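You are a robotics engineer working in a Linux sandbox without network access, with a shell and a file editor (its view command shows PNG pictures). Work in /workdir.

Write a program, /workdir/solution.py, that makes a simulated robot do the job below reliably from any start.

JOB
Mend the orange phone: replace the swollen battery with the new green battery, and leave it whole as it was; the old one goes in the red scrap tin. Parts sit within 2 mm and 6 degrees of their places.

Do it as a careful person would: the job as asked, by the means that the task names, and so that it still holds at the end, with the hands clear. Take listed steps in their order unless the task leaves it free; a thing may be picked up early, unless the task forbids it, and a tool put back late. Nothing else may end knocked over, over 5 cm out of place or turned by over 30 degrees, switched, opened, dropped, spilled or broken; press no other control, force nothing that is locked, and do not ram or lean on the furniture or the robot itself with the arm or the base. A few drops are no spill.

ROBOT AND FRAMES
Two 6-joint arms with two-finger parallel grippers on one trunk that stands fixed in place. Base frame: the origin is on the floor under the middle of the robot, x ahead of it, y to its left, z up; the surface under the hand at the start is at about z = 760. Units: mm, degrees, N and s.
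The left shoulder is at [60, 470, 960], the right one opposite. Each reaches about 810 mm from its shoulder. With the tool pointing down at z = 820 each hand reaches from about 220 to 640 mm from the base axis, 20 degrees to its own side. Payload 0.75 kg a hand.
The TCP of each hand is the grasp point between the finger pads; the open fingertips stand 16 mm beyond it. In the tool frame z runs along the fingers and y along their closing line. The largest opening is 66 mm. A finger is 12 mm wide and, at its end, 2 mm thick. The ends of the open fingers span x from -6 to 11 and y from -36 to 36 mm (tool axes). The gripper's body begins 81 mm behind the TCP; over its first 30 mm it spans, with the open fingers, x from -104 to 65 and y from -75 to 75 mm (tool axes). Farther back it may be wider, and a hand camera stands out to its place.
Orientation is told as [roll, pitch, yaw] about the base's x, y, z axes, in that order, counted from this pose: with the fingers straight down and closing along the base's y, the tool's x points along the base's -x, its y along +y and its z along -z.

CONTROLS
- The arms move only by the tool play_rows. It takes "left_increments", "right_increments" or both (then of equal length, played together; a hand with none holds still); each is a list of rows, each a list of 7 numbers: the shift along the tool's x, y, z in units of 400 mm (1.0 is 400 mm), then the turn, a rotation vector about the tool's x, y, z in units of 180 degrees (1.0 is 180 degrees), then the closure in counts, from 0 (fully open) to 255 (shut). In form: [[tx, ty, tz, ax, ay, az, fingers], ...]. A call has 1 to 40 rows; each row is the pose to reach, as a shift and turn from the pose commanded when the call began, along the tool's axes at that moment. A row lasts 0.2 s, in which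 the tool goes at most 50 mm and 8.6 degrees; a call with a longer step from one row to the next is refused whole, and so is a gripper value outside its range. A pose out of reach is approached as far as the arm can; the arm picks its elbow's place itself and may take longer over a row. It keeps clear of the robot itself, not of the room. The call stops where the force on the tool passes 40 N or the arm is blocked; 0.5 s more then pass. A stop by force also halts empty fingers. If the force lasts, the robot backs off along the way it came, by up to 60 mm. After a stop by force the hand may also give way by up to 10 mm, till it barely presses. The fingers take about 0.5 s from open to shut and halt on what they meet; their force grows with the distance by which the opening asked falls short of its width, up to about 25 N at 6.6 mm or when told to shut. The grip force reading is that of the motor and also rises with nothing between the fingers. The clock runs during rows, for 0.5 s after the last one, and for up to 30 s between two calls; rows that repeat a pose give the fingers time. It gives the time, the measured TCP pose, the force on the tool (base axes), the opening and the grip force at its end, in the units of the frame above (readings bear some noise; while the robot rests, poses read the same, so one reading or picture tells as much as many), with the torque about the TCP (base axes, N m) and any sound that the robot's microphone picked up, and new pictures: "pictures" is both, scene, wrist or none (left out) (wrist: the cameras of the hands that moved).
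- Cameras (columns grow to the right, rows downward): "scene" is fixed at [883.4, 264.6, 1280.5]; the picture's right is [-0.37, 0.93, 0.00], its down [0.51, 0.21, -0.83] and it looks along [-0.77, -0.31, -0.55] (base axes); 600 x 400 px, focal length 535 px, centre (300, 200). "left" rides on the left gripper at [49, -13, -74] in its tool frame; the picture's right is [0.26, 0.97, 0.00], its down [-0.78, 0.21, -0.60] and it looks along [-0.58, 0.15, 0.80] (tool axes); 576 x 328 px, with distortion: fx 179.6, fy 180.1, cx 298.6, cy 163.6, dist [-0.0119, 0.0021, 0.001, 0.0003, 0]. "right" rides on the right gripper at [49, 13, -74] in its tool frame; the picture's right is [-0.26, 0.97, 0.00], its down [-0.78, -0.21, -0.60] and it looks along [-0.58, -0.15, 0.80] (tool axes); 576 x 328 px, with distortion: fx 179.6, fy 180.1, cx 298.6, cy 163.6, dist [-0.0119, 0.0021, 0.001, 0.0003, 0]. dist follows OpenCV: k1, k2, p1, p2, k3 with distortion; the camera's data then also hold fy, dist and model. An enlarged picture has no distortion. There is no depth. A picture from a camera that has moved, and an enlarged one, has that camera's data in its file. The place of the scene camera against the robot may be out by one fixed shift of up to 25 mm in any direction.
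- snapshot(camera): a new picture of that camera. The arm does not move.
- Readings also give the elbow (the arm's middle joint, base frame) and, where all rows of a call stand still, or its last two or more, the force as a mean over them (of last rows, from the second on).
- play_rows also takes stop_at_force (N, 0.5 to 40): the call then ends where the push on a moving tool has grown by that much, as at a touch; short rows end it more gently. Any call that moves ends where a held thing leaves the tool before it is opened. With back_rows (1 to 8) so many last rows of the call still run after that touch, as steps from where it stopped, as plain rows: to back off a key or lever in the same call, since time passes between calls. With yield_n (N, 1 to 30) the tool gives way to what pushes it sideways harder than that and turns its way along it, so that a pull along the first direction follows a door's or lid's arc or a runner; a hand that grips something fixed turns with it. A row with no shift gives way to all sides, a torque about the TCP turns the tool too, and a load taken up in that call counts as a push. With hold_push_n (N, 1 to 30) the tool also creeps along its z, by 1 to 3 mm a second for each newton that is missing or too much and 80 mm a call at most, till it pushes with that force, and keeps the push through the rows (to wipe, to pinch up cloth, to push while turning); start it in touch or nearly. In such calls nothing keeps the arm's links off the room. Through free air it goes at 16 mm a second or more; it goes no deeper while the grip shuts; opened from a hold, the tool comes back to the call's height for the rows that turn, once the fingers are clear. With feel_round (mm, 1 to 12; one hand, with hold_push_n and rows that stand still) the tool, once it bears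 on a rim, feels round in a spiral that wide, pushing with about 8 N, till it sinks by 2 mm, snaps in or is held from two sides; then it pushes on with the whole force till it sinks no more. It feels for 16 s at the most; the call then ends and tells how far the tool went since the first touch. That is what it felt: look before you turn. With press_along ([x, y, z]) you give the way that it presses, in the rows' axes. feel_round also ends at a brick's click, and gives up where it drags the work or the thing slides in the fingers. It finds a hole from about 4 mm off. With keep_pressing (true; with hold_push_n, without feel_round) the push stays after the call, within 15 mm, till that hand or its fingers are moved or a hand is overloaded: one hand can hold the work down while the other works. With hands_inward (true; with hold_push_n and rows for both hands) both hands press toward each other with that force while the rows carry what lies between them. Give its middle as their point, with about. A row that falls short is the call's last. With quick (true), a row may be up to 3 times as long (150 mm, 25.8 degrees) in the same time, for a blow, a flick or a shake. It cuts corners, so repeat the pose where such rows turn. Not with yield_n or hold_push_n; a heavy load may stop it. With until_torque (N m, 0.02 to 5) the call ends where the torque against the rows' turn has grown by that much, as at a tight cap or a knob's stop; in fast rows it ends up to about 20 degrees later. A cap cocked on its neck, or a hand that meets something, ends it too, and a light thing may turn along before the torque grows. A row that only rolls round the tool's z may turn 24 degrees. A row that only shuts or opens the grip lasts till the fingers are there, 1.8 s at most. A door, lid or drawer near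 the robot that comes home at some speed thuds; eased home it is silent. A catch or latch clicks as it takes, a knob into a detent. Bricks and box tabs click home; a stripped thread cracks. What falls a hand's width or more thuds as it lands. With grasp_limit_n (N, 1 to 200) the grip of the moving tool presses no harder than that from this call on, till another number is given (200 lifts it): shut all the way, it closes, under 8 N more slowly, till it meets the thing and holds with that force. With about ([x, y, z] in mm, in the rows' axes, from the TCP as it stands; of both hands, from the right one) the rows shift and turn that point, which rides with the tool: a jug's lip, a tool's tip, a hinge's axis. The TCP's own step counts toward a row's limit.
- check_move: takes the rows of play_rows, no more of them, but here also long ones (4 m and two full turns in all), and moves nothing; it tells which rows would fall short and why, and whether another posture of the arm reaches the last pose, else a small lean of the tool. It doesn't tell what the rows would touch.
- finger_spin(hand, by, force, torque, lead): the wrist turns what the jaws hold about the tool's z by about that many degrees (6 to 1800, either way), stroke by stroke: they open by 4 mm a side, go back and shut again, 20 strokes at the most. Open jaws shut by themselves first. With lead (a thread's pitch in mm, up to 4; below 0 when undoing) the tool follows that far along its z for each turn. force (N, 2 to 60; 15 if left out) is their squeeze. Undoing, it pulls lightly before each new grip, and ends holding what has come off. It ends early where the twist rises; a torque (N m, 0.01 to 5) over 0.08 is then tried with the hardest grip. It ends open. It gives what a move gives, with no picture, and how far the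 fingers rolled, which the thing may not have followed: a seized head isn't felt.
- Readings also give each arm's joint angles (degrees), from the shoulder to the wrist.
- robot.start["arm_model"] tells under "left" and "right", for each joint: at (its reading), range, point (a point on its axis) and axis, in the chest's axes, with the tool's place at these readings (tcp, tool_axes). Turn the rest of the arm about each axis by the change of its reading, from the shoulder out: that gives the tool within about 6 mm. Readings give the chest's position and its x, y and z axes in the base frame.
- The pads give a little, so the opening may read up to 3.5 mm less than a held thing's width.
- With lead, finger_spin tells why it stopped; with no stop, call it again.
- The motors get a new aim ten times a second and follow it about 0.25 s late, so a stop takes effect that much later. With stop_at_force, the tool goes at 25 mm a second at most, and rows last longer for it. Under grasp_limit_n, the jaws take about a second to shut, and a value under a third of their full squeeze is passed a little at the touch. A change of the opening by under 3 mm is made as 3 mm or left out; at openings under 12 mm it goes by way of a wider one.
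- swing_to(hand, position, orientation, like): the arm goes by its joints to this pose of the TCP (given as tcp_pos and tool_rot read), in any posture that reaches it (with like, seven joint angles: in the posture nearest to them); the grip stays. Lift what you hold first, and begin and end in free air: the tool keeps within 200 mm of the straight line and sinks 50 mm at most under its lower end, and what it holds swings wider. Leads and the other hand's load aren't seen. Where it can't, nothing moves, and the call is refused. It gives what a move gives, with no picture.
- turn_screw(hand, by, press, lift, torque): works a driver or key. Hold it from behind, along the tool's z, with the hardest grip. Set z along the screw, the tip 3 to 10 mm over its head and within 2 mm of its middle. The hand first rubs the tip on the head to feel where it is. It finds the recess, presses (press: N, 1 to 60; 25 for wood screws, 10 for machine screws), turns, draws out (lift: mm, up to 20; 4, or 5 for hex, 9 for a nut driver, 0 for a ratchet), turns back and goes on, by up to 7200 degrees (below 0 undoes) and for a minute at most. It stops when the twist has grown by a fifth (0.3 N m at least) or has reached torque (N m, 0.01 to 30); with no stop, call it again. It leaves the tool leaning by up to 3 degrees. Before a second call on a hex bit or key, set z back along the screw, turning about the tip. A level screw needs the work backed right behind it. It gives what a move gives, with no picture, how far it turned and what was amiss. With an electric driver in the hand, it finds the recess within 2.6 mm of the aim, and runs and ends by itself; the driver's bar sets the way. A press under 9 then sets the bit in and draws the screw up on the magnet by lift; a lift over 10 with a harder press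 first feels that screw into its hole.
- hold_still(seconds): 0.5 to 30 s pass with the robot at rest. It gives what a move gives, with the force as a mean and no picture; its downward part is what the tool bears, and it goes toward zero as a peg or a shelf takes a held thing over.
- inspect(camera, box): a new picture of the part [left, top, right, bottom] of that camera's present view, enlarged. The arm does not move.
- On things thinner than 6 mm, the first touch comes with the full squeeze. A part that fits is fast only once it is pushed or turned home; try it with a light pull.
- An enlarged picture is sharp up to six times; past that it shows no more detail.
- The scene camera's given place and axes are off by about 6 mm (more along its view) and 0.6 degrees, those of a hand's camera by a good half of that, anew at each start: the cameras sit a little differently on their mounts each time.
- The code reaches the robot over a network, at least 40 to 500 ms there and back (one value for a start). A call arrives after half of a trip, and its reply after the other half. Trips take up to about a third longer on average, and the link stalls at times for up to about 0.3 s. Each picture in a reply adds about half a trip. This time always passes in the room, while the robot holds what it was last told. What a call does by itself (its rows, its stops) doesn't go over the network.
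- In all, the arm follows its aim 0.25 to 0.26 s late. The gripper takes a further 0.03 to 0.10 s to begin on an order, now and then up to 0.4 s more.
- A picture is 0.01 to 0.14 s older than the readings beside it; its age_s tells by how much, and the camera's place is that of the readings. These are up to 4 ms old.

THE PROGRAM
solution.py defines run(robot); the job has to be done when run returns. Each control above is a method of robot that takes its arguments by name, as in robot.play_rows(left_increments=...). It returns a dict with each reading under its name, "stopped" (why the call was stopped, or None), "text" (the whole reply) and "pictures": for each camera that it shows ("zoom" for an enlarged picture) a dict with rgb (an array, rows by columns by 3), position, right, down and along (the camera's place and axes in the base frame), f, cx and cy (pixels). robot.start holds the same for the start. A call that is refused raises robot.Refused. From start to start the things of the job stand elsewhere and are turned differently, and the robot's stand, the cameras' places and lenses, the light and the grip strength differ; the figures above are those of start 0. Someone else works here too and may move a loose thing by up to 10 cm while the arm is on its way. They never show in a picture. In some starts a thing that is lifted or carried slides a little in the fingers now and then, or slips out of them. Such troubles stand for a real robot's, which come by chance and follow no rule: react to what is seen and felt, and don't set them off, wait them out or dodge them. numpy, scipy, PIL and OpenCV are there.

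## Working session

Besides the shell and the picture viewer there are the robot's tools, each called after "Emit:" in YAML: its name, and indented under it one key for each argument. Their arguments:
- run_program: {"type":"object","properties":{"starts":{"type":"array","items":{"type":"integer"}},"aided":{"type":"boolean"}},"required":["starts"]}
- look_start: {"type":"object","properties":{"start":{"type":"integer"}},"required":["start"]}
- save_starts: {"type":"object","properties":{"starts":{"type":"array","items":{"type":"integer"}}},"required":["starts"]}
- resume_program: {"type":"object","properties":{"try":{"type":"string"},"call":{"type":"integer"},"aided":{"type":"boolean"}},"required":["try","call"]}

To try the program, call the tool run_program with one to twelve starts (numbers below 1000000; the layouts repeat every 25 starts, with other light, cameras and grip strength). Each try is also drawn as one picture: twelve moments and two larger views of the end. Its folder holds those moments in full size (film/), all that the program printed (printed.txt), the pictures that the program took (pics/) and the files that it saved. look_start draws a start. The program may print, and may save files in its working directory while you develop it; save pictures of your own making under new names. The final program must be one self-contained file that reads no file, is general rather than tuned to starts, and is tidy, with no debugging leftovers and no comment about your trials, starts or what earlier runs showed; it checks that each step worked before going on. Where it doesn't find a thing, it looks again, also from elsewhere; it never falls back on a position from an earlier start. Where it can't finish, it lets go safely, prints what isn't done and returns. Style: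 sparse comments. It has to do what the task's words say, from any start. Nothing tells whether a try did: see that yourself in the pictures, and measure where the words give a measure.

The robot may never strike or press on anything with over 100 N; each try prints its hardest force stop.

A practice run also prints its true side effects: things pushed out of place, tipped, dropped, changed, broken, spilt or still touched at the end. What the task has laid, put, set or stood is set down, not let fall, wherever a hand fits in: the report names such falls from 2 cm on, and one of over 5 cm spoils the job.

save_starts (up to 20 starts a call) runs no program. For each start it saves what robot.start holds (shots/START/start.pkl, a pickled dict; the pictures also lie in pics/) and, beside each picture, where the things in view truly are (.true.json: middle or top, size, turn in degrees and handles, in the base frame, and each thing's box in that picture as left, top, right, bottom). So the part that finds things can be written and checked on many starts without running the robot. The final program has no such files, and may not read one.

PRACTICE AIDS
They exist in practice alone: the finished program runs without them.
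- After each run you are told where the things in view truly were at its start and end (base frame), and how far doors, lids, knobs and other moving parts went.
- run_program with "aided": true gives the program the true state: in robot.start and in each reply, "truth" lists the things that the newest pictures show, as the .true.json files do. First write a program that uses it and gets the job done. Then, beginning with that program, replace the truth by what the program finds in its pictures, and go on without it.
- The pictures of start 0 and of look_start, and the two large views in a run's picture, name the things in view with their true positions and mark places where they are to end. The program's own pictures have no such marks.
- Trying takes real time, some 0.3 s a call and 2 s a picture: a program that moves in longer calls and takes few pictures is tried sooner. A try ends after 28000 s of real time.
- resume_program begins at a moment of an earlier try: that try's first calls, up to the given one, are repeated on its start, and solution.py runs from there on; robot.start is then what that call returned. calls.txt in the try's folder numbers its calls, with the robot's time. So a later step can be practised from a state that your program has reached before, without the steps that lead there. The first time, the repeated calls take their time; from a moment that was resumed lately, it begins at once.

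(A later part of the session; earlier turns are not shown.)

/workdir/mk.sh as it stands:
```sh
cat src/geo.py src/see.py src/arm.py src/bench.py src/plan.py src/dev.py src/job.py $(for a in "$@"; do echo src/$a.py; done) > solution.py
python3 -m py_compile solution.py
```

```bash
cd /workdir && cat src/plan.py src/dev.py src/job.py
```

```text
HOLD = tips(30, 0, 3.5, 32)
BAY = pose(-10, 0, 6.5)
CARRY = BENCH + 36
PLAY = 11


def grips(places, height, pitches, yaws, reverse=0.3):
    """Poses of the fingertips on a thing, each with a cost that grows along the lists."""
    return [(0.5 * i + 0.1 * j + reverse * k, tips(u, 0, height + 5 * abs(math.sin(math.radians(p))), p, yaw))
            for i, u in enumerate(places) for j, p in enumerate(pitches) for k, yaw in enumerate(yaws)]


def crowding(gap, least, ample):
    return np.where(gap < least, np.inf, 3 * rise(gap, ample, least) ** 2)


def cheapest(options, what):
    best = min(options, key=lambda option: option[0], default=(np.inf,))
    if best[0] == np.inf:
        raise Trouble('found no ' + what)
    return best


class Site:
    """The things on the bench, and the choice of places, hands and grips for them."""

    def __init__(s, hands):
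        s.hands, s.bench = hands, None
        on_battery = grips((0,), 1.6, (10, 0, 20, -10, 30, -20), (0, 180))
        s.phone = Thing('phone', SHUT, grips=grips((0, 14), 2.5, (0, 10, -10, 20, 30, -20), (0, 180)))
        s.door = Thing('door', DOOR, grips=grips((-8,), 0.7, (10, 20, 0, 30, -10), (180, 0), 2),
                       seat=pose(z=9), pull=tips(-8, 0, 1.2, 21, 180))
        s.old = Thing('swollen battery', OLD, grips=on_battery, seat=BAY, pull=tips(-2, 0, 1.8, 18, 180))
        s.new = Thing('new battery', NEW, BENCH + REST.top, on_battery, BAY, s.old.pull)
        s.tin, s.rest = Thing('tin', TIN), Thing('battery rest', REST)
        s.things = [s.phone, s.new, s.tin, s.door, s.old, s.rest]
        for part in (s.door, s.old):
            s.latch(part)

    def latch(s, part):
        part.within, part.place, part.misses = s.phone, part.seat, 0
        s.phone.kind = SHUT if s.door.within is s.phone else OPEN

    def unlatch(s, part, hand, place):
        part.within, part.place, s.phone.kind = hand, place, OPEN

    def lying(s, but=None):
        return [thing for thing in s.things if thing.within is None and thing is not but]

    def held(s, hand):
        return next((thing for thing in s.things if thing.within is hand), None)

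    def clear(s, thing):
        sole = apply(level(thing.T), thing.kind.sole) * (1, 1, 0) + (0, 0, BENCH)
        return all(other.gap(sole).min() > 8 for other in s.lying(but=thing))

    def scrapped(s):
        return s.tin.gap(s.old.box() * (1, 1, 0) + (0, 0, BENCH)).max() < 3 and s.old.T[2, 3] < BENCH + 15

    def places(s, thing, headings, centre=(400, 20), span=(140, 300)):
        """Level poses on the bench that are free for a thing, each with a cost for being cramped."""
        middles = lattice(*(c + np.arange(-r, r + 1, 10) for c, r in zip(centre, span)), (BENCH,))
        found = []
        for yaw in headings:
            R = pose(yaw=yaw)[:3, :3]
            P = middles[:, None] + thing.kind.sole @ R.T
            cost = crowding(s.bench.margin(P).min(1), 12, 50)
            for other in s.lying(but=thing):
                cost += crowding(other.gap(P).min(1), 10, 45)
            found += [(c, frame(R, p)) for c, p in zip(cost, middles) if c < np.inf]
        return found

    def hindrance(s, thing, T, grip):
        """The cost of other things being near the open fingers."""
        fingers = [finger_corners(thing.kind.width + PLAY, side, (0, 8, 16, 24, 32)) for side in (-1, 1)]
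        P = apply(T @ grip, np.vstack(fingers))
        return sum(3 * rise(other.gap(P).min(), 12, 0) ** 2 for other in s.lying(but=thing) if not other.covers(T))

    def route(s, thing, start, goals):
        """The best way to bring a thing to one of the goals: its cost, the hand, the grip and the goal."""
        best = np.inf, None, None, None
        ways = [(cost + hand.strain(start @ grip, goal @ grip), hand, grip, goal)
                for hand in s.hands for cost, grip in thing.grips for goal in goals]
        for cost, hand, grip, goal in sorted(ways, key=lambda way: way[0]):
            if cost >= best[0]:
                break
            cost += s.hindrance(thing, start, grip) + s.hindrance(thing, goal, grip)
            best = min(best, (cost, hand, grip, goal), key=lambda way: way[0])
        return best

    def stopover(s, thing, goals):
        """A place to change hands or grips on the way to the goals."""
        places = sorted(s.places(thing, range(0, 360, 30), span=(140, 120)), key=lambda place: place[0] + place[1][0, 3] / 100)
        return cheapest(((cost + s.route(thing, thing.T, [T])[0] + s.route(thing, T, goals)[0], T) for cost, T in places[:600:3]),
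                        f'way to carry the {thing.name}')[1]

    def roles(s, T):
        """The cost of opening the phone at this pose, the hand that holds it down and the hand that pulls."""
        return min(((holder.strain(T @ HOLD) + max(worker.strain(T @ part.seat @ part.pull) for part in (s.door, s.old)), holder, worker)
                    for holder, worker in (s.hands, s.hands[::-1])), key=lambda roles: roles[0])

    def in_tin(s):
        return [level(s.tin.T) @ pose(z=4, yaw=yaw) for yaw in range(0, 360, 30)]

    def workplace(s):
        """A pose of the phone that both hands reach well, near to the tin and the new battery."""
        def onward(T):
            worker, pull = s.roles(T)[2], s.old.pull
            to_tin = min(worker.strain(T @ BAY @ pull, goal @ pull) for goal in s.in_tin())
            return min(to_tin, 3) + min(s.route(s.new, s.new.T, [T @ BAY])[0], 4) + min(s.route(s.phone, s.phone.T, [T])[0], 5)

        headings = [side + turn for side in (-90, 90) for turn in range(-40, 41, 10)]
        places = [(cost + s.roles(T)[0] + s.hindrance(s.phone, T, HOLD), T) for cost, T in s.places(s.phone, headings, (360, 0), (100, 100))
                  if s.roles(T)[0] < np.inf]
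        places = sorted(places, key=lambda place: place[0])[:600:3]
        return cheapest(((cost + onward(T), T) for cost, T in places), 'place on the bench that both hands reach')[1]

    def aside(s, thing):
        """A free place near the hand for what it holds."""
        hand, T = thing.within, thing.T
        grip = inv(thing.place)
        places = s.places(thing, heading(T) + np.arange(-90, 91, 30))
        return cheapest(((cost + 2 * hand.strain(P @ grip) + np.linalg.norm((P - T)[:2, 3]) / 150 + (1 - P[:3, 0] @ T[:3, 0]) / 2, P)
                         for cost, P in places), f'free place for the {thing.name}')[1]

    def lookout(s, part, goal, thing):
        """Where to hold a part near its goal so that the hand's camera sees most of the thing below."""
        hand, grip = part.within, inv(part.place)
        P = apply(raised(thing.T, thing.kind.face), thing.kind.sole)
        options = []
        for u, v in lattice(range(-45, 46, 15), range(-75, 76, 25)):
            T = pose(*goal[:2, 3], CARRY, yaw=heading(goal)) @ pose(u, v)
            unseen = 1 - hand.would_see(T @ grip, P, apply(T, part.kind.corners))
            overhang = rise(s.bench.margin(apply(T, part.kind.sole)).min(), 25, 0)
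            options.append((5 * (unseen + overhang) + hand.strain(T @ grip) + np.linalg.norm((T - part.T)[:2, 3]) / 300, T))
        return cheapest(options, f'view of the {thing.name}')[1]

    def near(s, thing, home):
        """The free place nearest to where a thing lay."""
        places = s.places(thing, [heading(home)], home[:2, 3], (100, 100))
        return cheapest(((cost + np.linalg.norm((T - home)[:2, 3]) / 4, T) for cost, T in places), f'free place for the {thing.name}')[1]

    def parking(s, hand, eye):
        """A pose to the hand's own side in which the arm hides the work least from the scene camera."""
        targets = np.vstack([lattice((300, 400, 500), (-100, 0, 100), (BENCH,))] + [thing.T[:3, 3] for thing in s.lying()])
        rays = (targets - eye) / np.linalg.norm(targets - eye, axis=1)[:, None]
        side = 1 if hand.side == 'left' else -1
        options = []
        for x, y, z in lattice((230, 300, 370, 440), (220, 280, 340), (960, 1060)):
            T = tips(x, side * y, z)
            if hand.strain(T) < np.inf:
                joints = np.vstack([hand.chain.forward(hand.chain.guess(T))[2], T[:3, 3]])
                links = np.linspace(joints[1:-1], joints[2:], 6).reshape(-1, 1, 3)
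                hidden = rise(np.linalg.norm(np.cross(links - eye, rays), axis=-1).min(0), 130, 40).sum()
                outside = max(y + 70 - abs(s.bench.ends[int(side > 0)]), 0)
                options.append((hidden + outside / 10 + np.linalg.norm((x - 300, y - 280, z - 960)) / 200, T))
        return cheapest(options, 'place to park')[1]

import pickle, glob, os
np.set_printoptions(suppress=True, precision=1, linewidth=200)
MOVES = []
VERBOSE = [False]

import builtins
def print(*a, quiet=False):
    with open('log.txt', 'a') as f:
        builtins.print(*a, file=f)
    if not quiet and str(a[0]).startswith(('Trouble', 'Done', 'Not done')):
        builtins.print(*a)

def note(*a):
    print('  ', *[round(float(x), 2) if isinstance(x, float) else ' '.join(str(x).split()) for x in a])

def rel(T):
    return np.r_[T[:3, 3], Rotation.from_matrix(T[:3, :3]).as_euler('xyz', degrees=True)]

def reltip(T):
    return rel(T @ DOWN)

def log(rig, part, reply):
    extra = [l for l in reply['text'].split('\n') if not l.startswith(('left_', 'right_', 'time_s', 'chest', 'stops so')) and 'joints allow' not in l]
    for h in part:
        MOVES.append((h.side, h.q.copy(), h.aim.copy(), h.force.copy(), len(part[h])))
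        if VERBOSE[0] or extra:
            print(f"#{rig.robot.n} t{reply['time_s']} {h.side} at", h.T[:3, 3], 'lag', error(h.T, h.command)[:3], 'F', h.force, 'q', h.q, 'aim', h.aim - h.q, 'open', h.opening, extra or '')

SHORT = {'orange phone': 'phone', 'orange battery door': 'door', 'swollen battery': 'old', 'new green battery': 'new', 'red scrap tin': 'tin', 'battery rest': 'rest'}

class Counted:
    def __init__(s, robot, n=0):
        s._r, s.n, s.start, s.Refused = robot, n, robot.start, robot.Refused
        s.truth = {}
        s.keep(robot.start)
    def keep(s, r):
        s.t = r.get('time_s', getattr(s, 't', 0))
        for t in r.get('truth', []):
            if t['name'] in SHORT and 'centre' in t:
                s.truth[SHORT[t['name']]] = t
        s.seen = [SHORT[t['name']] for t in r.get('truth', []) if t['name'] in SHORT and 'centre' in t]
    def __getattr__(s, k):
        f = getattr(s._r, k)
        def g(*a, **kw):
            s.n += 1
            r = f(*a, **kw)
            s.keep(r)
            return r
        return g
    def show(s, *names):
        print('   truth:', ' | '.join(f"{n} {[int(x) for x in t['centre']]} y{t['yaw'] + 90:.0f} t{t['tilt']}" for n, t in s.truth.items() if n in (names or ('phone', 'door', 'old', 'new'))))
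    def true(s, name):
        t = s.truth[name]
        T = pose(*t['centre'][:2], t['foot_top_z'][0], yaw=t['yaw'] + 90)
        return T @ pose(15) if name == 'door' else T

class Saver(pickle.Pickler):
    def persistent_id(s, o):
        if isinstance(o, Kind):
            return next(k for k in 'SHUT OPEN DOOR NEW OLD TIN REST'.split() if globals()[k] is o)
        return 'robot' if isinstance(o, Counted) else None
    def reducer_override(s, o):
        if isinstance(o, Picture):
            return Picture, (o.data,), dict(place=o.place)
        if isinstance(o, type) and o.__name__ in globals() and globals()[o.__name__] is o and o.__module__ == Rig.__module__:
            return eval, (f'__import__("builtins").SOL["{o.__name__}"]',)
        return NotImplemented

def save(name, robot, state):
    with open(name + '.pkl', 'wb') as f:
        pickle.dump((robot.n, robot.truth), f)
        Saver(f).dump(state)
    print('CHECKPOINT', name, robot.n)

def load(robot, run, name):
    builtins.SOL = globals()
    with open(sorted(glob.glob(f'/workdir/runs/{run}*'))[-1] + f'/{name}.pkl', 'rb') as f:
        n, truth = pickle.load(f)
        robot = Counted(robot, n)
        robot.truth = {**truth, **robot.truth}
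        u = pickle.Unpickler(f)
        u.persistent_load = lambda k: robot if k == 'robot' else globals()[k]
        return robot, u.load()

def draw(pic, name, z=1.5):
    im = cv2.resize(pic.rgb[..., ::-1].astype(np.uint8), None, fx=z, fy=z, interpolation=cv2.INTER_CUBIC)
    L = getattr(pic, 'last', None)
    if L:
        for p, o, sh, r in zip(L['uv'], L['ok'], L['shown'], L['res']):
            c = (255, 0, 0) if not sh else (0, 255, 0) if o and abs(r) < 0.6 else (0, 255, 255) if o and abs(r) < 1.2 else (0, 0, 255)
            cv2.circle(im, tuple(int(x) for x in np.clip((p + 0.5) * z, -9999, 9999)), 1, c, -1)
    cv2.imwrite(name + '.jpg', im)



def seen(job, hand, pic, thing, T, share, what):
    n = job.robot.n
    key = {'swollen battery': 'old', 'new battery': 'new'}.get(thing.name, thing.name)
    side = hand.side if hand else ''
    share = np.round(share, 2).tolist()
    if T is None:
        note(f'#{n}', side, what, key, 'NOT FOUND', share)
    elif hand:
        note(f'#{n}', side, what, key, 'at', rel(T), 'tip', reltip(inv(T) @ hand.T), share)
    elif moved(T, thing.T):
        note(f'#{n}', what, key, 'MOVED to', rel(T), 'from', rel(thing.T), share)
    if hand:
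        draw(pic, f'fit{n:03d}_{key}_{what}', 1)
    kind = next(k for k in 'SHUT OPEN DOOR NEW OLD TIN REST'.split() if globals()[k] is thing.kind)
    with open('looks.pkl', 'ab') as f:
        pickle.dump(dict(n=n, side=side, what=what, kind=kind, place=pic.place, hidden=cv2.imencode('.png', pic.hidden.astype(np.uint8))[1],
                         expected=thing.T, T=T, share=share, truth={k: dict(v) for k, v in job.robot.truth.items()}, hand=hand and hand.T), f)

def troubled(job):
    print(f'   at call {job.robot.n}', [(h.side, h.T[:3, 3], h.opening, h.force) for h in job.hands])
    if job.robot.truth: job.robot.show()

def begin(job, name):
    print(f'== {name}  (call {job.robot.n}, t {job.robot.t})')
    if job.robot.truth: job.robot.show()
    save('step' + name.split()[0] + name.split()[-1], job.robot, job)


LOOK = 45
ATTEMPTS = 9


class Job:
    def __init__(s, robot):
        s.robot, s.rig = robot, Rig(robot)
        s.hands = s.rig.hands
        s.site = site = Site(s.hands)
        s.phone, s.door, s.old, s.new, s.tin = site.phone, site.door, site.old, site.new, site.tin
        s.scene = Picture(robot.start['pictures']['scene'])
        s.shift, s.home = np.zeros(3), None

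    # Seeing

    def survey(s, fresh=False):
        """Checks the places of the loose things with the scene camera; the hands look for what it misses."""
        s.scene = Picture(s.robot.snapshot(camera='scene')['pictures']['scene'])
        s.scene.place[:3, 3] += s.shift
        for thing in s.site.lying(but=s.site.rest):
            if thing is s.old and not thing.misses:
                continue
            T = find(s.scene, thing.kind, thing.T, 330 if thing.misses else 130)
            seen(s, None, s.scene, thing, T, s.scene.found, 'scene')  #DEV
            if thing.misses > (T is not None):
< truncated lines 309-333 >
... hand.picture(around if around is None or part is None else np.vstack([around, part.box()]))
        if part:
            if part.within is hand:
                T, share = track(pic, part.clamped(), part.kind, (0.3, 3, 2))
            else:
                T, share = track(pic, part.T, part.kind, (2, 2, 10))
            seen(s, hand, pic, part, T, share, 'held')  #DEV
            if share > 0.5:
                part.T = T
            pic.hide(part.box())
        return pic

    def look(s, hand, thing, reach=0, part=None):
        """Measures a thing from the hand; with a reach, after searching that far round where it should be."""
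        T, tilt = thing.T, 1
        truing = reach and thing is s.phone and not s.site.held(hand)
        if reach:
            pic = s.view(hand, part=part)
            for dz, tilt in ((0, 2), (10, 15), (-12, 2)):
                T = find(pic, thing.kind, raised(thing.T, dz), reach, tilt)
                if T is not None:
                    break
            seen(s, hand, pic, thing, T, pic.found, 'wide')  #DEV
        if T is not None and thing.kind.edges:
            pic = s.view(hand, apply(T, thing.kind.corners), part)
            T, share = track(pic, T, thing.kind, (15, 15, 20) if truing else (tilt, tilt, 20))
            seen(s, hand, pic, thing, T, share, 'zoom')  #DEV
            T = T if share > 0.5 else None
        if T is None:
            thing.misses += 1
            raise Trouble(f'the {thing.name} is not where it was')
        if truing and lean_of(hand.raw(T)) < 10 and abs(T[2, 3] - BENCH) < 18:
            T = hand.true_up(T)
            note(hand.side, 'skew', rel(frame(hand.skew))[3:], 'lift', hand.lift)  #DEV
        thing.T, thing.misses = T, 0

    def approach(s, hand, thing, go, reach=130):
        """Goes to where a thing should be and looks, until it is there."""
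        for _ in range(3):
            expected = thing.T
            go()
            s.look(hand, thing, reach)
            if not moved(thing.T, expected, 30):
                return
        raise Trouble(f'the {thing.name} does not stay put')

    def visit(s, thing):
        _, hand, grip, _ = cheapest([s.site.route(thing, thing.T, [thing.T])], f'way to reach the {thing.name}')
        s.approach(hand, thing, lambda: s.fly(hand, raised(level(thing.T) @ grip, LOOK + 15)))
        return hand

    # Moving

    def fly(s, hand, goal):
        way = [raised(T, BENCH + 70 - T[2, 3]) for T in (hand.T, goal) if T[2, 3] < BENCH + 62]
        hand.travel(*way, goal)

    def park(s, hand):
        goal = s.site.parking(hand, s.scene.place[:3, 3])
        if np.linalg.norm((goal - hand.T)[:3, 3]) > 30:
            hand.asked = WIDE
            s.fly(hand, goal)

    def take(s, hand, thing, grip):
        sight = s.phone if thing is s.door and thing.within is s.phone else thing
        planned, hand.asked = thing.T, thing.kind.width + PLAY
        s.approach(hand, sight, lambda: s.fly(hand, raised(thing.T @ grip, LOOK)), 35 if thing.within else 130)
        if moved(thing.T, planned, 35):
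            raise Trouble(f'the {thing.name} lies elsewhere')
        above = thing.kind.top + 6 - grip[2, 3]
        hand.travel(thing.T @ raised(grip, above + 4))
        hand.settle(thing.T @ raised(grip, above), (2, 2, 3))
        s.look(hand, sight)
        for _ in range(3):
            hand.settle(thing.T @ grip, (1, 1, 0.7))
            s.look(hand, sight)
            off = np.abs(error(inv(thing.T) @ hand.T, grip))
            if np.all(off < (2, 2, 1.2, 3, 4, 3)):
                break
        if np.any(off[:3] > (5, 4, 2.5)):
            raise Trouble(f'the fingers do not get to the {thing.name}')
        hand.jaws(0)
        if not hand.grips(thing.kind):
            raise Trouble(f'the fingers missed the {thing.name}')
        s.look(hand, sight)

    def release(s, hand):
        if hand.asked == 0:
            hand.relax()
            hand.jaws(min(hand.opening + PLAY, WIDE))
        thing = s.site.held(hand)
        if thing:
            thing.pass_to(None)
        if hand.T[2, 3] < BENCH + 45:
            hand.travel(raised(hand.T, BENCH + 55 - hand.T[2, 3]))

    def carry(s, thing, goal):
        """Brings a held thing over a goal, just high enough to clear all that lies on the bench."""
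        hand = thing.within
        for T, speed in ((thing.T, 8), (goal, 15)):
            hand.travel(raised(T, CARRY - T[2, 3]) @ inv(thing.place), speed=speed)
            if not hand.grips(thing.kind):
                raise Trouble(f'the {thing.name} has slipped')

    def lay(s, thing, goal):
        hand = thing.within
        s.view(hand, thing.box())
        hand.travel(raised(goal, 9) @ inv(thing.place), speed=10)
        hand.lower(raised(goal, -12) @ inv(thing.place))
        s.release(hand)
        thing.T = goal
        s.look(hand, thing, 130)

    def put(s, thing, goal):
        s.carry(thing, goal)
        s.lay(thing, goal)

    def fetch(s, thing, goals):
        """Takes a thing with a hand and a grip that get it to one of the goals, by way of the bench if need be."""
        if s.site.route(thing, thing.T, goals)[0] == np.inf:
            stop = s.site.stopover(thing, goals)
            hand = s.fetch(thing, [stop])
            s.put(thing, stop)
            s.park(hand)
        cost, hand, grip, _ = cheapest([s.site.route(thing, thing.T, goals)], f'grip for the {thing.name}')
        note('fetch', thing.name, hand.side, reltip(grip), cost)  #DEV
        thing.tried(grip)
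        s.take(hand, thing, grip)
        thing.pass_to(hand)
        return hand

    def pull_out(s, part):
        """One hand holds the phone down while the other pulls a latched part off it."""
        if s.site.roles(s.phone.T)[0] + s.site.hindrance(s.phone, s.phone.T, HOLD) > 2.5 or not s.site.clear(s.phone):
            s.shift_phone(s.site.workplace())
        _, holder, worker = cheapest([s.site.roles(s.phone.T)], 'way to reach the phone with both hands')
        s.take(holder, s.phone, HOLD)
        for _ in range(6):
            if holder.force[2] < 17:
                holder.load((holder.force[2] - 21) * 0.6)
        s.rig.heard = ''
        s.take(worker, part, part.pull)
        start, place = worker.T, inv(worker.T) @ part.T
        try:
            worker.relax()
            for force in [4] + [1.5] * 15:
                worker.load(force)
                note('pull', worker.T[2, 3] - start[2, 3], worker.force, 'holder', holder.T[:3, 3], holder.force, s.rig.heard)  #DEV
                if 'pop' in s.rig.heard or worker.T[2, 3] > start[2, 3] + 10:
                    break
        finally:
            risen = worker.T[2, 3] > start[2, 3] + 10 and abs(worker.force[2]) < 6 and holder.grips(s.phone.kind)
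            if 'pop' in s.rig.heard or risen:
                s.site.unlatch(part, worker, place)
        if part.within is s.phone:
            raise Trouble(f'the {part.name} did not come loose')
        worker.travel(raised(start, 22), speed=5)
        s.release(holder)
        s.park(holder)

    def shift_phone(s, goal):
        note('phone to', rel(goal))  #DEV
        hand = s.fetch(s.phone, [goal])
        if s.home is None:
            s.home = level(s.phone.T)
        s.put(s.phone, goal)
        s.park(hand)

    def misfit(s, part):
        """How far a part is from its seat, against what a snap needs."""
        off = undelta(inv(s.phone.T @ part.seat) @ part.T)
        note('misfit', off)  #DEV
        return (np.abs(off) / (1.3, 1.0, 3.0, 5, 4, 2.5)).max()

    def snapped(s):
        return s.rig.heard.rfind('snap') > s.rig.heard.rfind('pop')

    def line_up(s, hand, part):
        """Sets a held part lightly on its seat, again and again until it lies true."""
        def aim(back, up):
            return s.phone.T @ pose(-back * (part is s.door), 0, up) @ part.seat @ inv(part.place)

        hand.travel(aim(4, 14), speed=10)
        hand.settle(aim(3, 9), (1.5, 1.5, 2))
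        for attempt in range(5):
            s.look(hand, s.phone)
            hand.settle(aim(1.5, 4), (0.6, 0.6, 1))
            s.look(hand, s.phone)
            hand.lower(aim(0.6, -3), 1.2)
            s.look(hand, s.phone)
            if s.snapped() or s.misfit(part) < 1 + 0.2 * attempt:
                return
            hand.travel(aim(1.5, 5))
        raise Trouble(f'the {part.name} does not line up')

    def press(s, hand, limit):
        for _ in range(14):
            if s.snapped() or hand.force[2] > limit:
                break
            hand.load(-3)
            note('press', hand.T[:3, 3], hand.force, s.rig.heard)  #DEV
        hand.relax()

    def press_from_above(s, hand, part):
        s.look(hand, s.phone, part=part)
        if s.misfit(part) > 2:
            raise Trouble(f'the {part.name} is not in its seat')
        top = frame(hand.T[:3, :3], apply(part.T, (part.kind.middle - 2, 0, part.kind.top)))
        hand.jaws(0)
        hand.travel(raised(top, 10), speed=10)
        hand.settle(raised(top, 7), (2, 2, 2))
        hand.lower(raised(top, -6))
        s.press(hand, 32)
        hand.travel(raised(hand.T, 45))
        hand.jaws(WIDE)

    def seat(s, part):
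        hand = s.fetch(part, [s.phone.T @ part.seat])
        s.approach(hand, s.phone, lambda: s.carry(part, s.site.lookout(part, s.phone.T @ part.seat, s.phone)))
        s.carry(part, s.phone.T @ part.seat)
        s.rig.heard = ''
        try:
            s.line_up(hand, part)
            s.press(hand, 26)
            s.release(hand)
            if not s.snapped():
                s.press_from_above(hand, part)
        finally:
            if s.snapped():
                s.site.latch(part)
        if part.within is not s.phone:
            raise Trouble(f'the {part.name} did not snap in')
        s.look(hand, s.phone)

    def empty_hands(s):
        for hand in s.hands:
            if hand.asked == 0:
                hand.relax()
        for hand in sorted(s.hands, key=lambda h: s.site.held(h) is not None):
            thing = s.site.held(hand)
            if thing:
                hand.jaws(0)
                if hand.grips(thing.kind):
                    s.put(thing, s.site.aside(thing))
                else:
                    thing.pass_to(None)
                    thing.T = pose(*thing.T[:2, 3], BENCH, yaw=heading(thing.T))
            s.release(hand)
            s.park(hand)

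    def recover(s):
        """Leaves both hands empty and parked, and what they held on the bench."""
        for _ in range(4):
            try:
                return s.empty_hands()
            except (Trouble, s.robot.Refused) as trouble:
                print('Trouble:', trouble)
                troubled(s)  #DEV
        for hand in s.hands:
            with contextlib.suppress(Trouble, s.robot.Refused):
                if s.site.held(hand):
                    hand.lower(raised(hand.T, -60), 3)
                s.release(hand)

    # The steps

    def get_ready(s):
        """Finds the things, then lines up the hands' cameras with the fingers and the scene camera with the hands."""
        site = s.site
        for thing in (s.phone, s.new, s.tin):
            T = find(s.scene, thing.kind, thing.T, 330)
            if T is not None:
                thing.T, thing.misses = pose(*cast(s.scene.place[:3, 3], T[:3, 3], thing.T[2, 3]), yaw=heading(T)), 0
        site.rest.T = raised(s.new.T, -REST.top)
        site.bench = Bench(s.scene, site.lying())
        for hand in s.hands:
            s.park(hand)
        for hand in s.hands:
            s.calibrate(hand)
            s.park(hand)
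        s.survey()
        s.park(s.visit(s.phone))
        T = s.phone.T
        s.survey(fresh=True)
        shift = np.r_[(T - s.phone.T)[:2, 3], 0]
        note('shift', shift)  #DEV
        if np.linalg.norm(shift) > 60:
            raise Trouble('the cameras disagree about the phone')
        s.shift += shift
        site.bench.shift = s.shift
        s.survey(fresh=True)

    def calibrate(s, hand):
        ground = Thing('ground', Kind(-20, 70, 65, 0))
        stands = [(cost + hand.strain(T @ tips(z=90)) + np.linalg.norm((T - hand.T)[:2, 3]) / 300, T)
                  for cost, T in s.site.places(ground, (-30, 0, 30))]
        for cost, T in sorted(stands, key=lambda stand: stand[0])[:100:20] + [(0, pose(330, 0, BENCH))]:
            if cost < np.inf:
                s.fly(hand, T @ tips(z=90))
                if hand.calibrate():
                    return
        raise Trouble(f'the {hand.side} camera does not make out its fingers')

    def open_phone(s):
        if s.door.within is s.phone:
            s.pull_out(s.door)
        elif s.site.clear(s.door):
            return
        else:
            s.fetch(s.door, [s.door.T])
        s.put(s.door, s.site.aside(s.door))

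    def scrap_old(s):
        def goal():
            grip = inv(s.old.place)
            return cheapest(((hand.strain(hand.T, T @ grip), T) for T in s.site.in_tin()), 'way to the tin')[1]

        if s.old.within is s.phone:
            s.pull_out(s.old)
        else:
            s.park(s.visit(s.old))
            if s.site.scrapped():
                return s.old.pass_to(s.tin)
            s.fetch(s.old, s.site.in_tin())
        hand = s.old.within
        s.approach(hand, s.tin, lambda: s.carry(s.old, s.site.lookout(s.old, goal(), s.tin)))
        s.put(s.old, goal())
        if not s.site.scrapped():
            raise Trouble('the swollen battery is not in the tin')
        s.old.pass_to(s.tin)

    def fit_new(s):
        if s.new.within is None:
            s.seat(s.new)

    def shut_phone(s):
        if s.door.within is None:
            s.seat(s.door)

    def put_back(s):
        s.shut_phone()
        if s.home is not None and moved(s.phone.T, s.site.near(s.phone, s.home)):
            s.shift_phone(s.site.near(s.phone, s.home))
        if not s.snapped():
            s.site.unlatch(s.door, None, s.door.T)
            raise Trouble('the door has come off again')

    def attempt(s, step):
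        for _ in range(ATTEMPTS):
            try:
                if s.site.bench:
                    s.survey()
                step()
                for hand in s.hands:
                    s.park(hand)
                return True
            except (Trouble, s.robot.Refused) as trouble:
                print('Trouble:', trouble)
                troubled(s)  #DEV
                s.recover()
        return False


def run(robot):
    robot = Counted(robot)  #DEV
    job = Job(robot)
    steps = [('find the things', job.get_ready), ('take off the door', job.open_phone),
             ('put the swollen battery in the tin', job.scrap_old), ('fit the new battery', job.fit_new),
             ('refit the door', job.shut_phone), ('put the phone back', job.put_back)]
    for k, (name, step) in enumerate(steps):
        begin(job, name)  #DEV
        if not job.attempt(step):
            print('Not done:', ', '.join(name for name, _ in steps[k:]))
            return
    print('Done.')
```

```bash
cd /workdir && sed -n 1,60p src/job.py && sh mk.sh && cat /tmp/p.py && time python3 /tmp/p.py 4
```

```text
LOOK = 45
ATTEMPTS = 9


class Job:
    def __init__(s, robot):
        s.robot, s.rig = robot, Rig(robot)
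        s.hands = s.rig.hands
        s.site = site = Site(s.hands)
        s.phone, s.door, s.old, s.new, s.tin = site.phone, site.door, site.old, site.new, site.tin
        s.scene = Picture(robot.start['pictures']['scene'])
        s.shift, s.home = np.zeros(3), None

    # Seeing

    def survey(s, fresh=False):
        """Checks the places of the loose things with the scene camera; the hands look for what it misses."""
        s.scene = Picture(s.robot.snapshot(camera='scene')['pictures']['scene'])
        s.scene.place[:3, 3] += s.shift
        for thing in s.site.lying(but=s.site.rest):
            if thing is s.old and not thing.misses:
                continue
            T = find(s.scene, thing.kind, thing.T, 330 if thing.misses else 130)
            seen(s, None, s.scene, thing, T, s.scene.found, 'scene')  #DEV
            if thing.misses > (T is not None):
                s.hunt(thing)
            elif T is not None and (fresh or thing.misses or moved(T, thing.T)):
                thing.T = pose(*cast(s.scene.place[:3, 3], T[:3, 3], thing.T[2, 3]), yaw=heading(T))
        if s.new.within is None and s.new.T[2, 3] > BENCH + REST.top - 4:
            s.site.rest.T = raised(level(s.new.T), BENCH - s.new.T[2, 3])

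    def hunt(s, thing):
        stands = sorted(lattice((280, 380), (-200, -70, 70, 200)), key=lambda p: np.linalg.norm(p + (60, 0) - thing.T[:2, 3]))
        for x, y in stands:
            hand = s.hands[int(y < 0)]
            s.fly(hand, tips(x, y, BENCH + 110))
            pic = s.view(hand)
            s.park(hand)
            for z in (thing.T[2, 3], BENCH):
                T = find(pic, thing.kind, pose(x + 60, y, z, yaw=heading(thing.T)), 180)
                note('hunt', thing.name, x, y, pic.found)  #DEV
                if T is not None:
                    thing.T, thing.misses = T, 0
                    return
        raise Trouble(f'the {thing.name} is not to be seen')

    def view(s, hand, around=None, part=None):
        """A picture in which the part under the hand is measured anew and then left out."""
        part = part or s.site.held(hand)
        pic = hand.picture(around if around is None or part is None else np.vstack([around, part.box()]))
        if part:
            if part.within is hand:
                T, share = track(pic, part.clamped(), part.kind, (0.3, 3, 2))
            else:
                T, share = track(pic, part.T, part.kind, (2, 2, 10))
            seen(s, hand, pic, part, T, share, 'held')  #DEV
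            if share > 0.5:
                part.T = T
import os; os.environ['SRC']='geo see arm bench plan dev'
exec(open('/workdir/dev/lib.py').read())
import time
from multiprocessing import Pool
class Fake:
    def __init__(s,st): s.start=st
def one(k):
    st=start(k); tr=truths(k); t=time.time()
    rig=Rig(Fake(st)); site=Site(rig.hands)
    pic=Picture(st['pictures']['scene'])
    for th in (site.phone,site.new,site.tin):
        T=find(pic,th.kind,th.T,330); th.T=pose(*cast(pic.place[:3,3],T[:3,3],th.T[2,3]),yaw=heading(T))
    site.rest.T=raised(site.new.T,-16)
    site.bench=Bench(pic,site.lying())
    sh=np.r_[(tr['phone']-site.phone.T)[:2,3],0]; site.bench.shift=sh
    for th in site.lying(): th.T=frame(p=sh)@th.T
    out=f'{k:2d} '
    try:
        W=site.workplace()
        c,ho,wo=site.roles(W)
        r=site.route(site.phone,site.phone.T,[W]); n=site.route(site.new,site.new.T,[W@BAY])
        f=lambda r:'NONE' if r[1] is None else f'{r[1].side[0]} {reltip(r[2])[[0,4,5]]} {r[0]:.1f}'
        out+=f'W {rel(W)[[0,1,5]]} edge {site.bench.margin(apply(W,SHUT.sole)[None]).min():.0f} gap {min(o.gap(apply(W,SHUT.sole)).min() for o in site.lying(site.phone)):.0f} roles {c:.2f} hold {ho.side[0]} | phone {f(r)} | new {f(n)}'
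        home=site.phone.T; site.phone.T=W
        wo.reading=W@site.door.seat@site.door.pull; site.unlatch(site.door,wo,inv(site.door.pull))
        D=site.aside(site.door); site.door.within=None; site.door.T=D
        out+=f' | door {rel(D)[[0,1,5]]} {f(site.route(site.door,D,[W@site.door.seat]))} | tin {min(wo.strain(W@BAY@site.old.pull,g@site.old.pull) for g in site.in_tin()):.1f}'
        site.latch(site.door)
        out+=f' home {np.linalg.norm((site.near(site.phone,home)-home)[:2,3]):.0f} park {[site.parking(h,pic.place[:3,3])[:3,3].astype(int).tolist() for h in rig.hands]}'
    except Trouble as e: out+=str(e)
    return out+f' {time.time()-t:.0f}s'
cv2.setNumThreads(1)
with Pool(2) as p: print('\n'.join(p.map(one,range(int(sys.argv[1])))))
real	0m6.830s
user	0m12.049s
sys	0m0.140s
```

Emit:
run_program:
  starts: [6,7,4,23]
  aided: true

```text
start 6: the program ran to its end; ended at 349 s after 179 calls; force stops 0; side effects: none; picture: runs/041_start6/film.png
truly, at the start (base frame, mm): orange phone middle [345.0, 34.0, 767.0], turned -99.0 degrees; new green battery middle [451.0, -84.0, 779.0], turned -80.0 degrees; orange battery door middle [330.0, 36.0, 772.0], turned -99.0 degrees; red scrap tin top [417.0, 211.0, 764.0], turned 151.0 degrees; battery rest middle [451.0, -84.0, 768.0], turned -80.0 degrees; red scrap tin middle [417.0, 211.0, 771.0], turned 151.0 degrees; star screwdriver middle [612.0, -102.0, 765.0], turned 1.0 degrees; cross-head screwdriver middle [612.0, -130.0, 765.0], turned -2.0 degrees; flat screwdriver middle [612.0, -74.0, 765.0], turned 4.0 degrees; plastic pry tool middle [610.0, -35.0, 762.0], turned 2.0 degrees; cleaning brush middle [620.0, -195.0, 768.0], turned 0.0 degrees; scrap circuit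 board middle [613.0, 155.0, 765.0], turned -87.0 degrees; scrap tray middle [610.0, 210.0, 775.0], turned -87.0 degrees; scrap circuit board middle [610.0, 211.0, 765.0], turned -87.0 degrees; scrap circuit board middle [607.0, 267.0, 765.0], turned -87.0 degrees; small steel dish middle [650.0, -275.0, 774.0], turned -90.0 degrees
truly, at the end (base frame, mm): orange phone middle [448.0, 40.0, 767.0], turned 180.0 degrees; new green battery middle [451.0, -84.0, 779.0], turned -80.0 degrees; orange battery door middle [448.0, 55.0, 772.0], turned 180.0 degrees; red scrap tin top [417.0, 211.0, 764.0], turned 151.0 degrees; red scrap tin middle [417.0, 211.0, 771.0], turned 151.0 degrees; battery rest middle [451.0, -84.0, 768.0], turned -80.0 degrees; scrap tray middle [610.0, 210.0, 775.0], turned -87.0 degrees; cleaning brush middle [620.0, -195.0, 768.0], turned 0.0 degrees; cross-head screwdriver middle [612.0, -130.0, 765.0], turned -2.0 degrees; black test lead plug middle [595.0, -474.0, 797.0], turned -90.0 degrees; star screwdriver middle [612.0, -102.0, 765.0], turned 1.0 degrees; small steel dish middle [650.0, -275.0, 774.0], turned -90.0 degrees; red test lead plug middle [595.0, -506.0, 797.0], turned -90.0 degrees; flat screwdriver middle [612.0, -74.0, 765.0], turned 4.0 degrees; black test lead middle [660.0, -382.0, 765.0]; multimeter dial middle [648.0, -490.0, 794.0], turned to 0.0 degrees (shut 0.0, open 100.0)
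truly, parts that move: multimeter dial turns from 0 (shut) to 100 (open) degrees: 0 at the start, 0 to 0 on the way, 0 at the end; kitchen scale tare button slides from 0 (shut) to 2 (open) mm: -0 at the start, -0 to -0 on the way, -0 at the end
Trouble: the phone is not where it was
Trouble: the phone is not where it was
Trouble: the phone is not where it was
Trouble: the phone is not where it was
Trouble: the phone is not where it was
Trouble: the phone is not where it was
Trouble: the phone is not to be seen
Trouble: the phone is not where it was
Trouble: the phone is not where it was
Not done: put the swollen battery in the tin, fit the new battery, refit the door, put the phone back

start 7: the program ran to its end; ended at 462 s after 209 calls; force stops 0; side effects: none; picture: runs/041_start7/film.png
truly, at the start (base frame, mm): orange phone middle [330.0, 47.0, 767.0], turned -75.0 degrees; new green battery middle [466.0, -98.0, 779.0], turned -114.0 degrees; orange battery door middle [315.0, 43.0, 772.0], turned -75.0 degrees; red scrap tin top [469.0, 219.0, 764.0], turned -84.0 degrees; battery rest middle [466.0, -98.0, 768.0], turned -114.0 degrees; red scrap tin middle [469.0, 219.0, 771.0], turned -84.0 degrees; flat screwdriver middle [612.0, -74.0, 765.0], turned 4.0 degrees; star screwdriver middle [612.0, -102.0, 765.0], turned 1.0 degrees; cross-head screwdriver middle [612.0, -130.0, 765.0], turned -2.0 degrees; plastic pry tool middle [610.0, -35.0, 762.0], turned 2.0 degrees; cleaning brush middle [620.0, -195.0, 768.0], turned 0.0 degrees; scrap circuit board middle [607.0, 267.0, 765.0], turned -87.0 degrees; scrap tray middle [610.0, 210.0, 775.0], turned -87.0 degrees; scrap circuit board middle [610.0, 211.0, 765.0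], turned -87.0 degrees; scrap circuit board middle [613.0, 155.0, 765.0], turned -87.0 degrees; small steel dish middle [650.0, -275.0, 774.0], turned -90.0 degrees
truly, at the end (base frame, mm): orange phone middle [441.0, 40.0, 767.0], turned -178.0 degrees; new green battery middle [466.0, -98.0, 779.0], turned -114.0 degrees; orange battery door middle [441.0, 55.0, 772.0], turned -179.0 degrees; red scrap tin top [469.0, 219.0, 764.0], turned -84.0 degrees; red scrap tin middle [469.0, 219.0, 771.0], turned -84.0 degrees; battery rest middle [466.0, -98.0, 768.0], turned -114.0 degrees; cleaning brush middle [620.0, -195.0, 768.0], turned 0.0 degrees; cross-head screwdriver middle [612.0, -130.0, 765.0], turned -2.0 degrees; scrap tray middle [610.0, 210.0, 775.0], turned -87.0 degrees; scrap circuit board middle [610.0, 211.0, 765.0], turned -87.0 degrees; scrap circuit board middle [607.0, 267.0, 765.0], turned -87.0 degrees; black test lead plug middle [595.0, -474.0, 797.0], turned -90.0 degrees; scrap circuit board middle [613.0, 155.0, 765.0], turned -87.0 degrees; star screwdriver middle [612.0, -102.0, 765.0], turned 1.0 degrees; small steel dish middle [650.0, -275.0, 774.0], turned -90.0 degrees; flat screwdriver middle [612.0, -74.0, 765.0], turned 4.0 degrees
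truly, parts that move: multimeter dial turns from 0 (shut) to 100 (open) degrees: 0 at the start, 0 to 0 on the way, 0 at the end; kitchen scale tare button slides from 0 (shut) to 2 (open) mm: -0 at the start, -0 to -0 on the way, -0 at the end
Trouble: the phone is not where it was
Trouble: the phone is not where it was
Trouble: the phone is not where it was
Trouble: the phone is not where it was
Trouble: the phone is not where it was
Trouble: the phone is not where it was
Trouble: the phone is not where it was
Trouble: the phone is not where it was
Trouble: the phone is not where it was
Not done: put the swollen battery in the tin, fit the new battery, refit the door, put the phone back

start 4: the program ran to its end; ended at 361 s after 297 calls; force stops 0; side effects: none; picture: runs/041_start4/film.png
truly, at the start (base frame, mm): orange phone middle [425.0, 42.0, 767.0], turned -72.0 degrees; new green battery middle [408.0, -69.0, 779.0], turned -75.0 degrees; orange battery door middle [410.0, 37.0, 772.0], turned -72.0 degrees; red scrap tin top [464.0, 205.0, 764.0], turned -100.0 degrees; battery rest middle [408.0, -69.0, 768.0], turned -75.0 degrees; red scrap tin middle [464.0, 205.0, 771.0], turned -100.0 degrees; flat screwdriver middle [612.0, -74.0, 765.0], turned 4.0 degrees; star screwdriver middle [612.0, -102.0, 765.0], turned 1.0 degrees; cross-head screwdriver middle [612.0, -130.0, 765.0], turned -2.0 degrees; plastic pry tool middle [610.0, -35.0, 762.0], turned 2.0 degrees; cleaning brush middle [620.0, -195.0, 768.0], turned 0.0 degrees; scrap tray middle [610.0, 210.0, 775.0], turned -87.0 degrees; scrap circuit board middle [613.0, 155.0, 765.0], turned -87.0 degrees; scrap circuit board middle [610.0, 211.0, 765.0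], turned -87.0 degrees; scrap circuit board middle [607.0, 267.0, 765.0], turned -87.0 degrees; small steel dish middle [650.0, -275.0, 774.0], turned -90.0 degrees
truly, at the end (base frame, mm): orange phone middle [426.0, 41.0, 767.0], turned -71.0 degrees; orange battery door middle [411.0, 36.0, 772.0], turned -71.0 degrees; swollen battery middle [466.0, 205.0, 767.0], turned 113.0 degrees; red scrap tin top [464.0, 205.0, 764.0], turned -100.0 degrees; red scrap tin middle [464.0, 205.0, 771.0], turned -100.0 degrees; battery rest middle [408.0, -69.0, 768.0], turned -75.0 degrees; scrap tray middle [610.0, 210.0, 775.0], turned -87.0 degrees; scrap circuit board middle [607.0, 267.0, 765.0], turned -87.0 degrees; scrap circuit board middle [610.0, 211.0, 765.0], turned -87.0 degrees; scrap circuit board middle [613.0, 155.0, 765.0], turned -87.0 degrees; cleaning brush middle [620.0, -195.0, 768.0], turned 0.0 degrees; cross-head screwdriver middle [612.0, -130.0, 765.0], turned -2.0 degrees; black test lead plug middle [595.0, -474.0, 797.0], turned -90.0 degrees; star screwdriver middle [612.0, -102.0, 765.0], turned 1.0 degrees; small steel dish middle [650.0, -275.0, 774.0], turned -90.0 degrees; flat screwdriver middle [612.0, -74.0, 765.0], turned 4.0 degrees
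truly, parts that move: kitchen scale tare button slides from 0 (shut) to 2 (open) mm: -0 at the start, -0 to -0 on the way, -0 at the end
Done.

start 23: the program ran to its end; ended at 383 s after 313 calls; force stops 0; side effects: none; picture: runs/041_start23/film.png
truly, at the start (base frame, mm): orange phone middle [454.0, 95.0, 767.0], turned -79.0 degrees; new green battery middle [479.0, -75.0, 779.0], turned -75.0 degrees; orange battery door middle [439.0, 92.0, 772.0], turned -79.0 degrees; red scrap tin top [456.0, 226.0, 764.0], turned -96.0 degrees; red scrap tin middle [456.0, 226.0, 771.0], turned -96.0 degrees; battery rest middle [479.0, -75.0, 768.0], turned -75.0 degrees; scrap tray middle [710.0, 210.0, 775.0], turned -87.0 degrees; scrap circuit board middle [710.0, 211.0, 765.0], turned -87.0 degrees; scrap circuit board middle [707.0, 267.0, 765.0], turned -87.0 degrees
truly, at the end (base frame, mm): orange phone middle [455.0, 93.0, 767.0], turned -79.0 degrees; orange battery door middle [440.0, 90.0, 772.0], turned -79.0 degrees; swollen battery middle [452.0, 232.0, 767.0], turned 113.0 degrees; red scrap tin top [456.0, 226.0, 764.0], turned -96.0 degrees; red scrap tin middle [456.0, 226.0, 771.0], turned -96.0 degrees; battery rest middle [479.0, -75.0, 768.0], turned -75.0 degrees
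truly, parts that move: kitchen scale tare button slides from 0 (shut) to 2 (open) mm: -0 at the start, -0 to -0 on the way, -0 at the end
Done.
```

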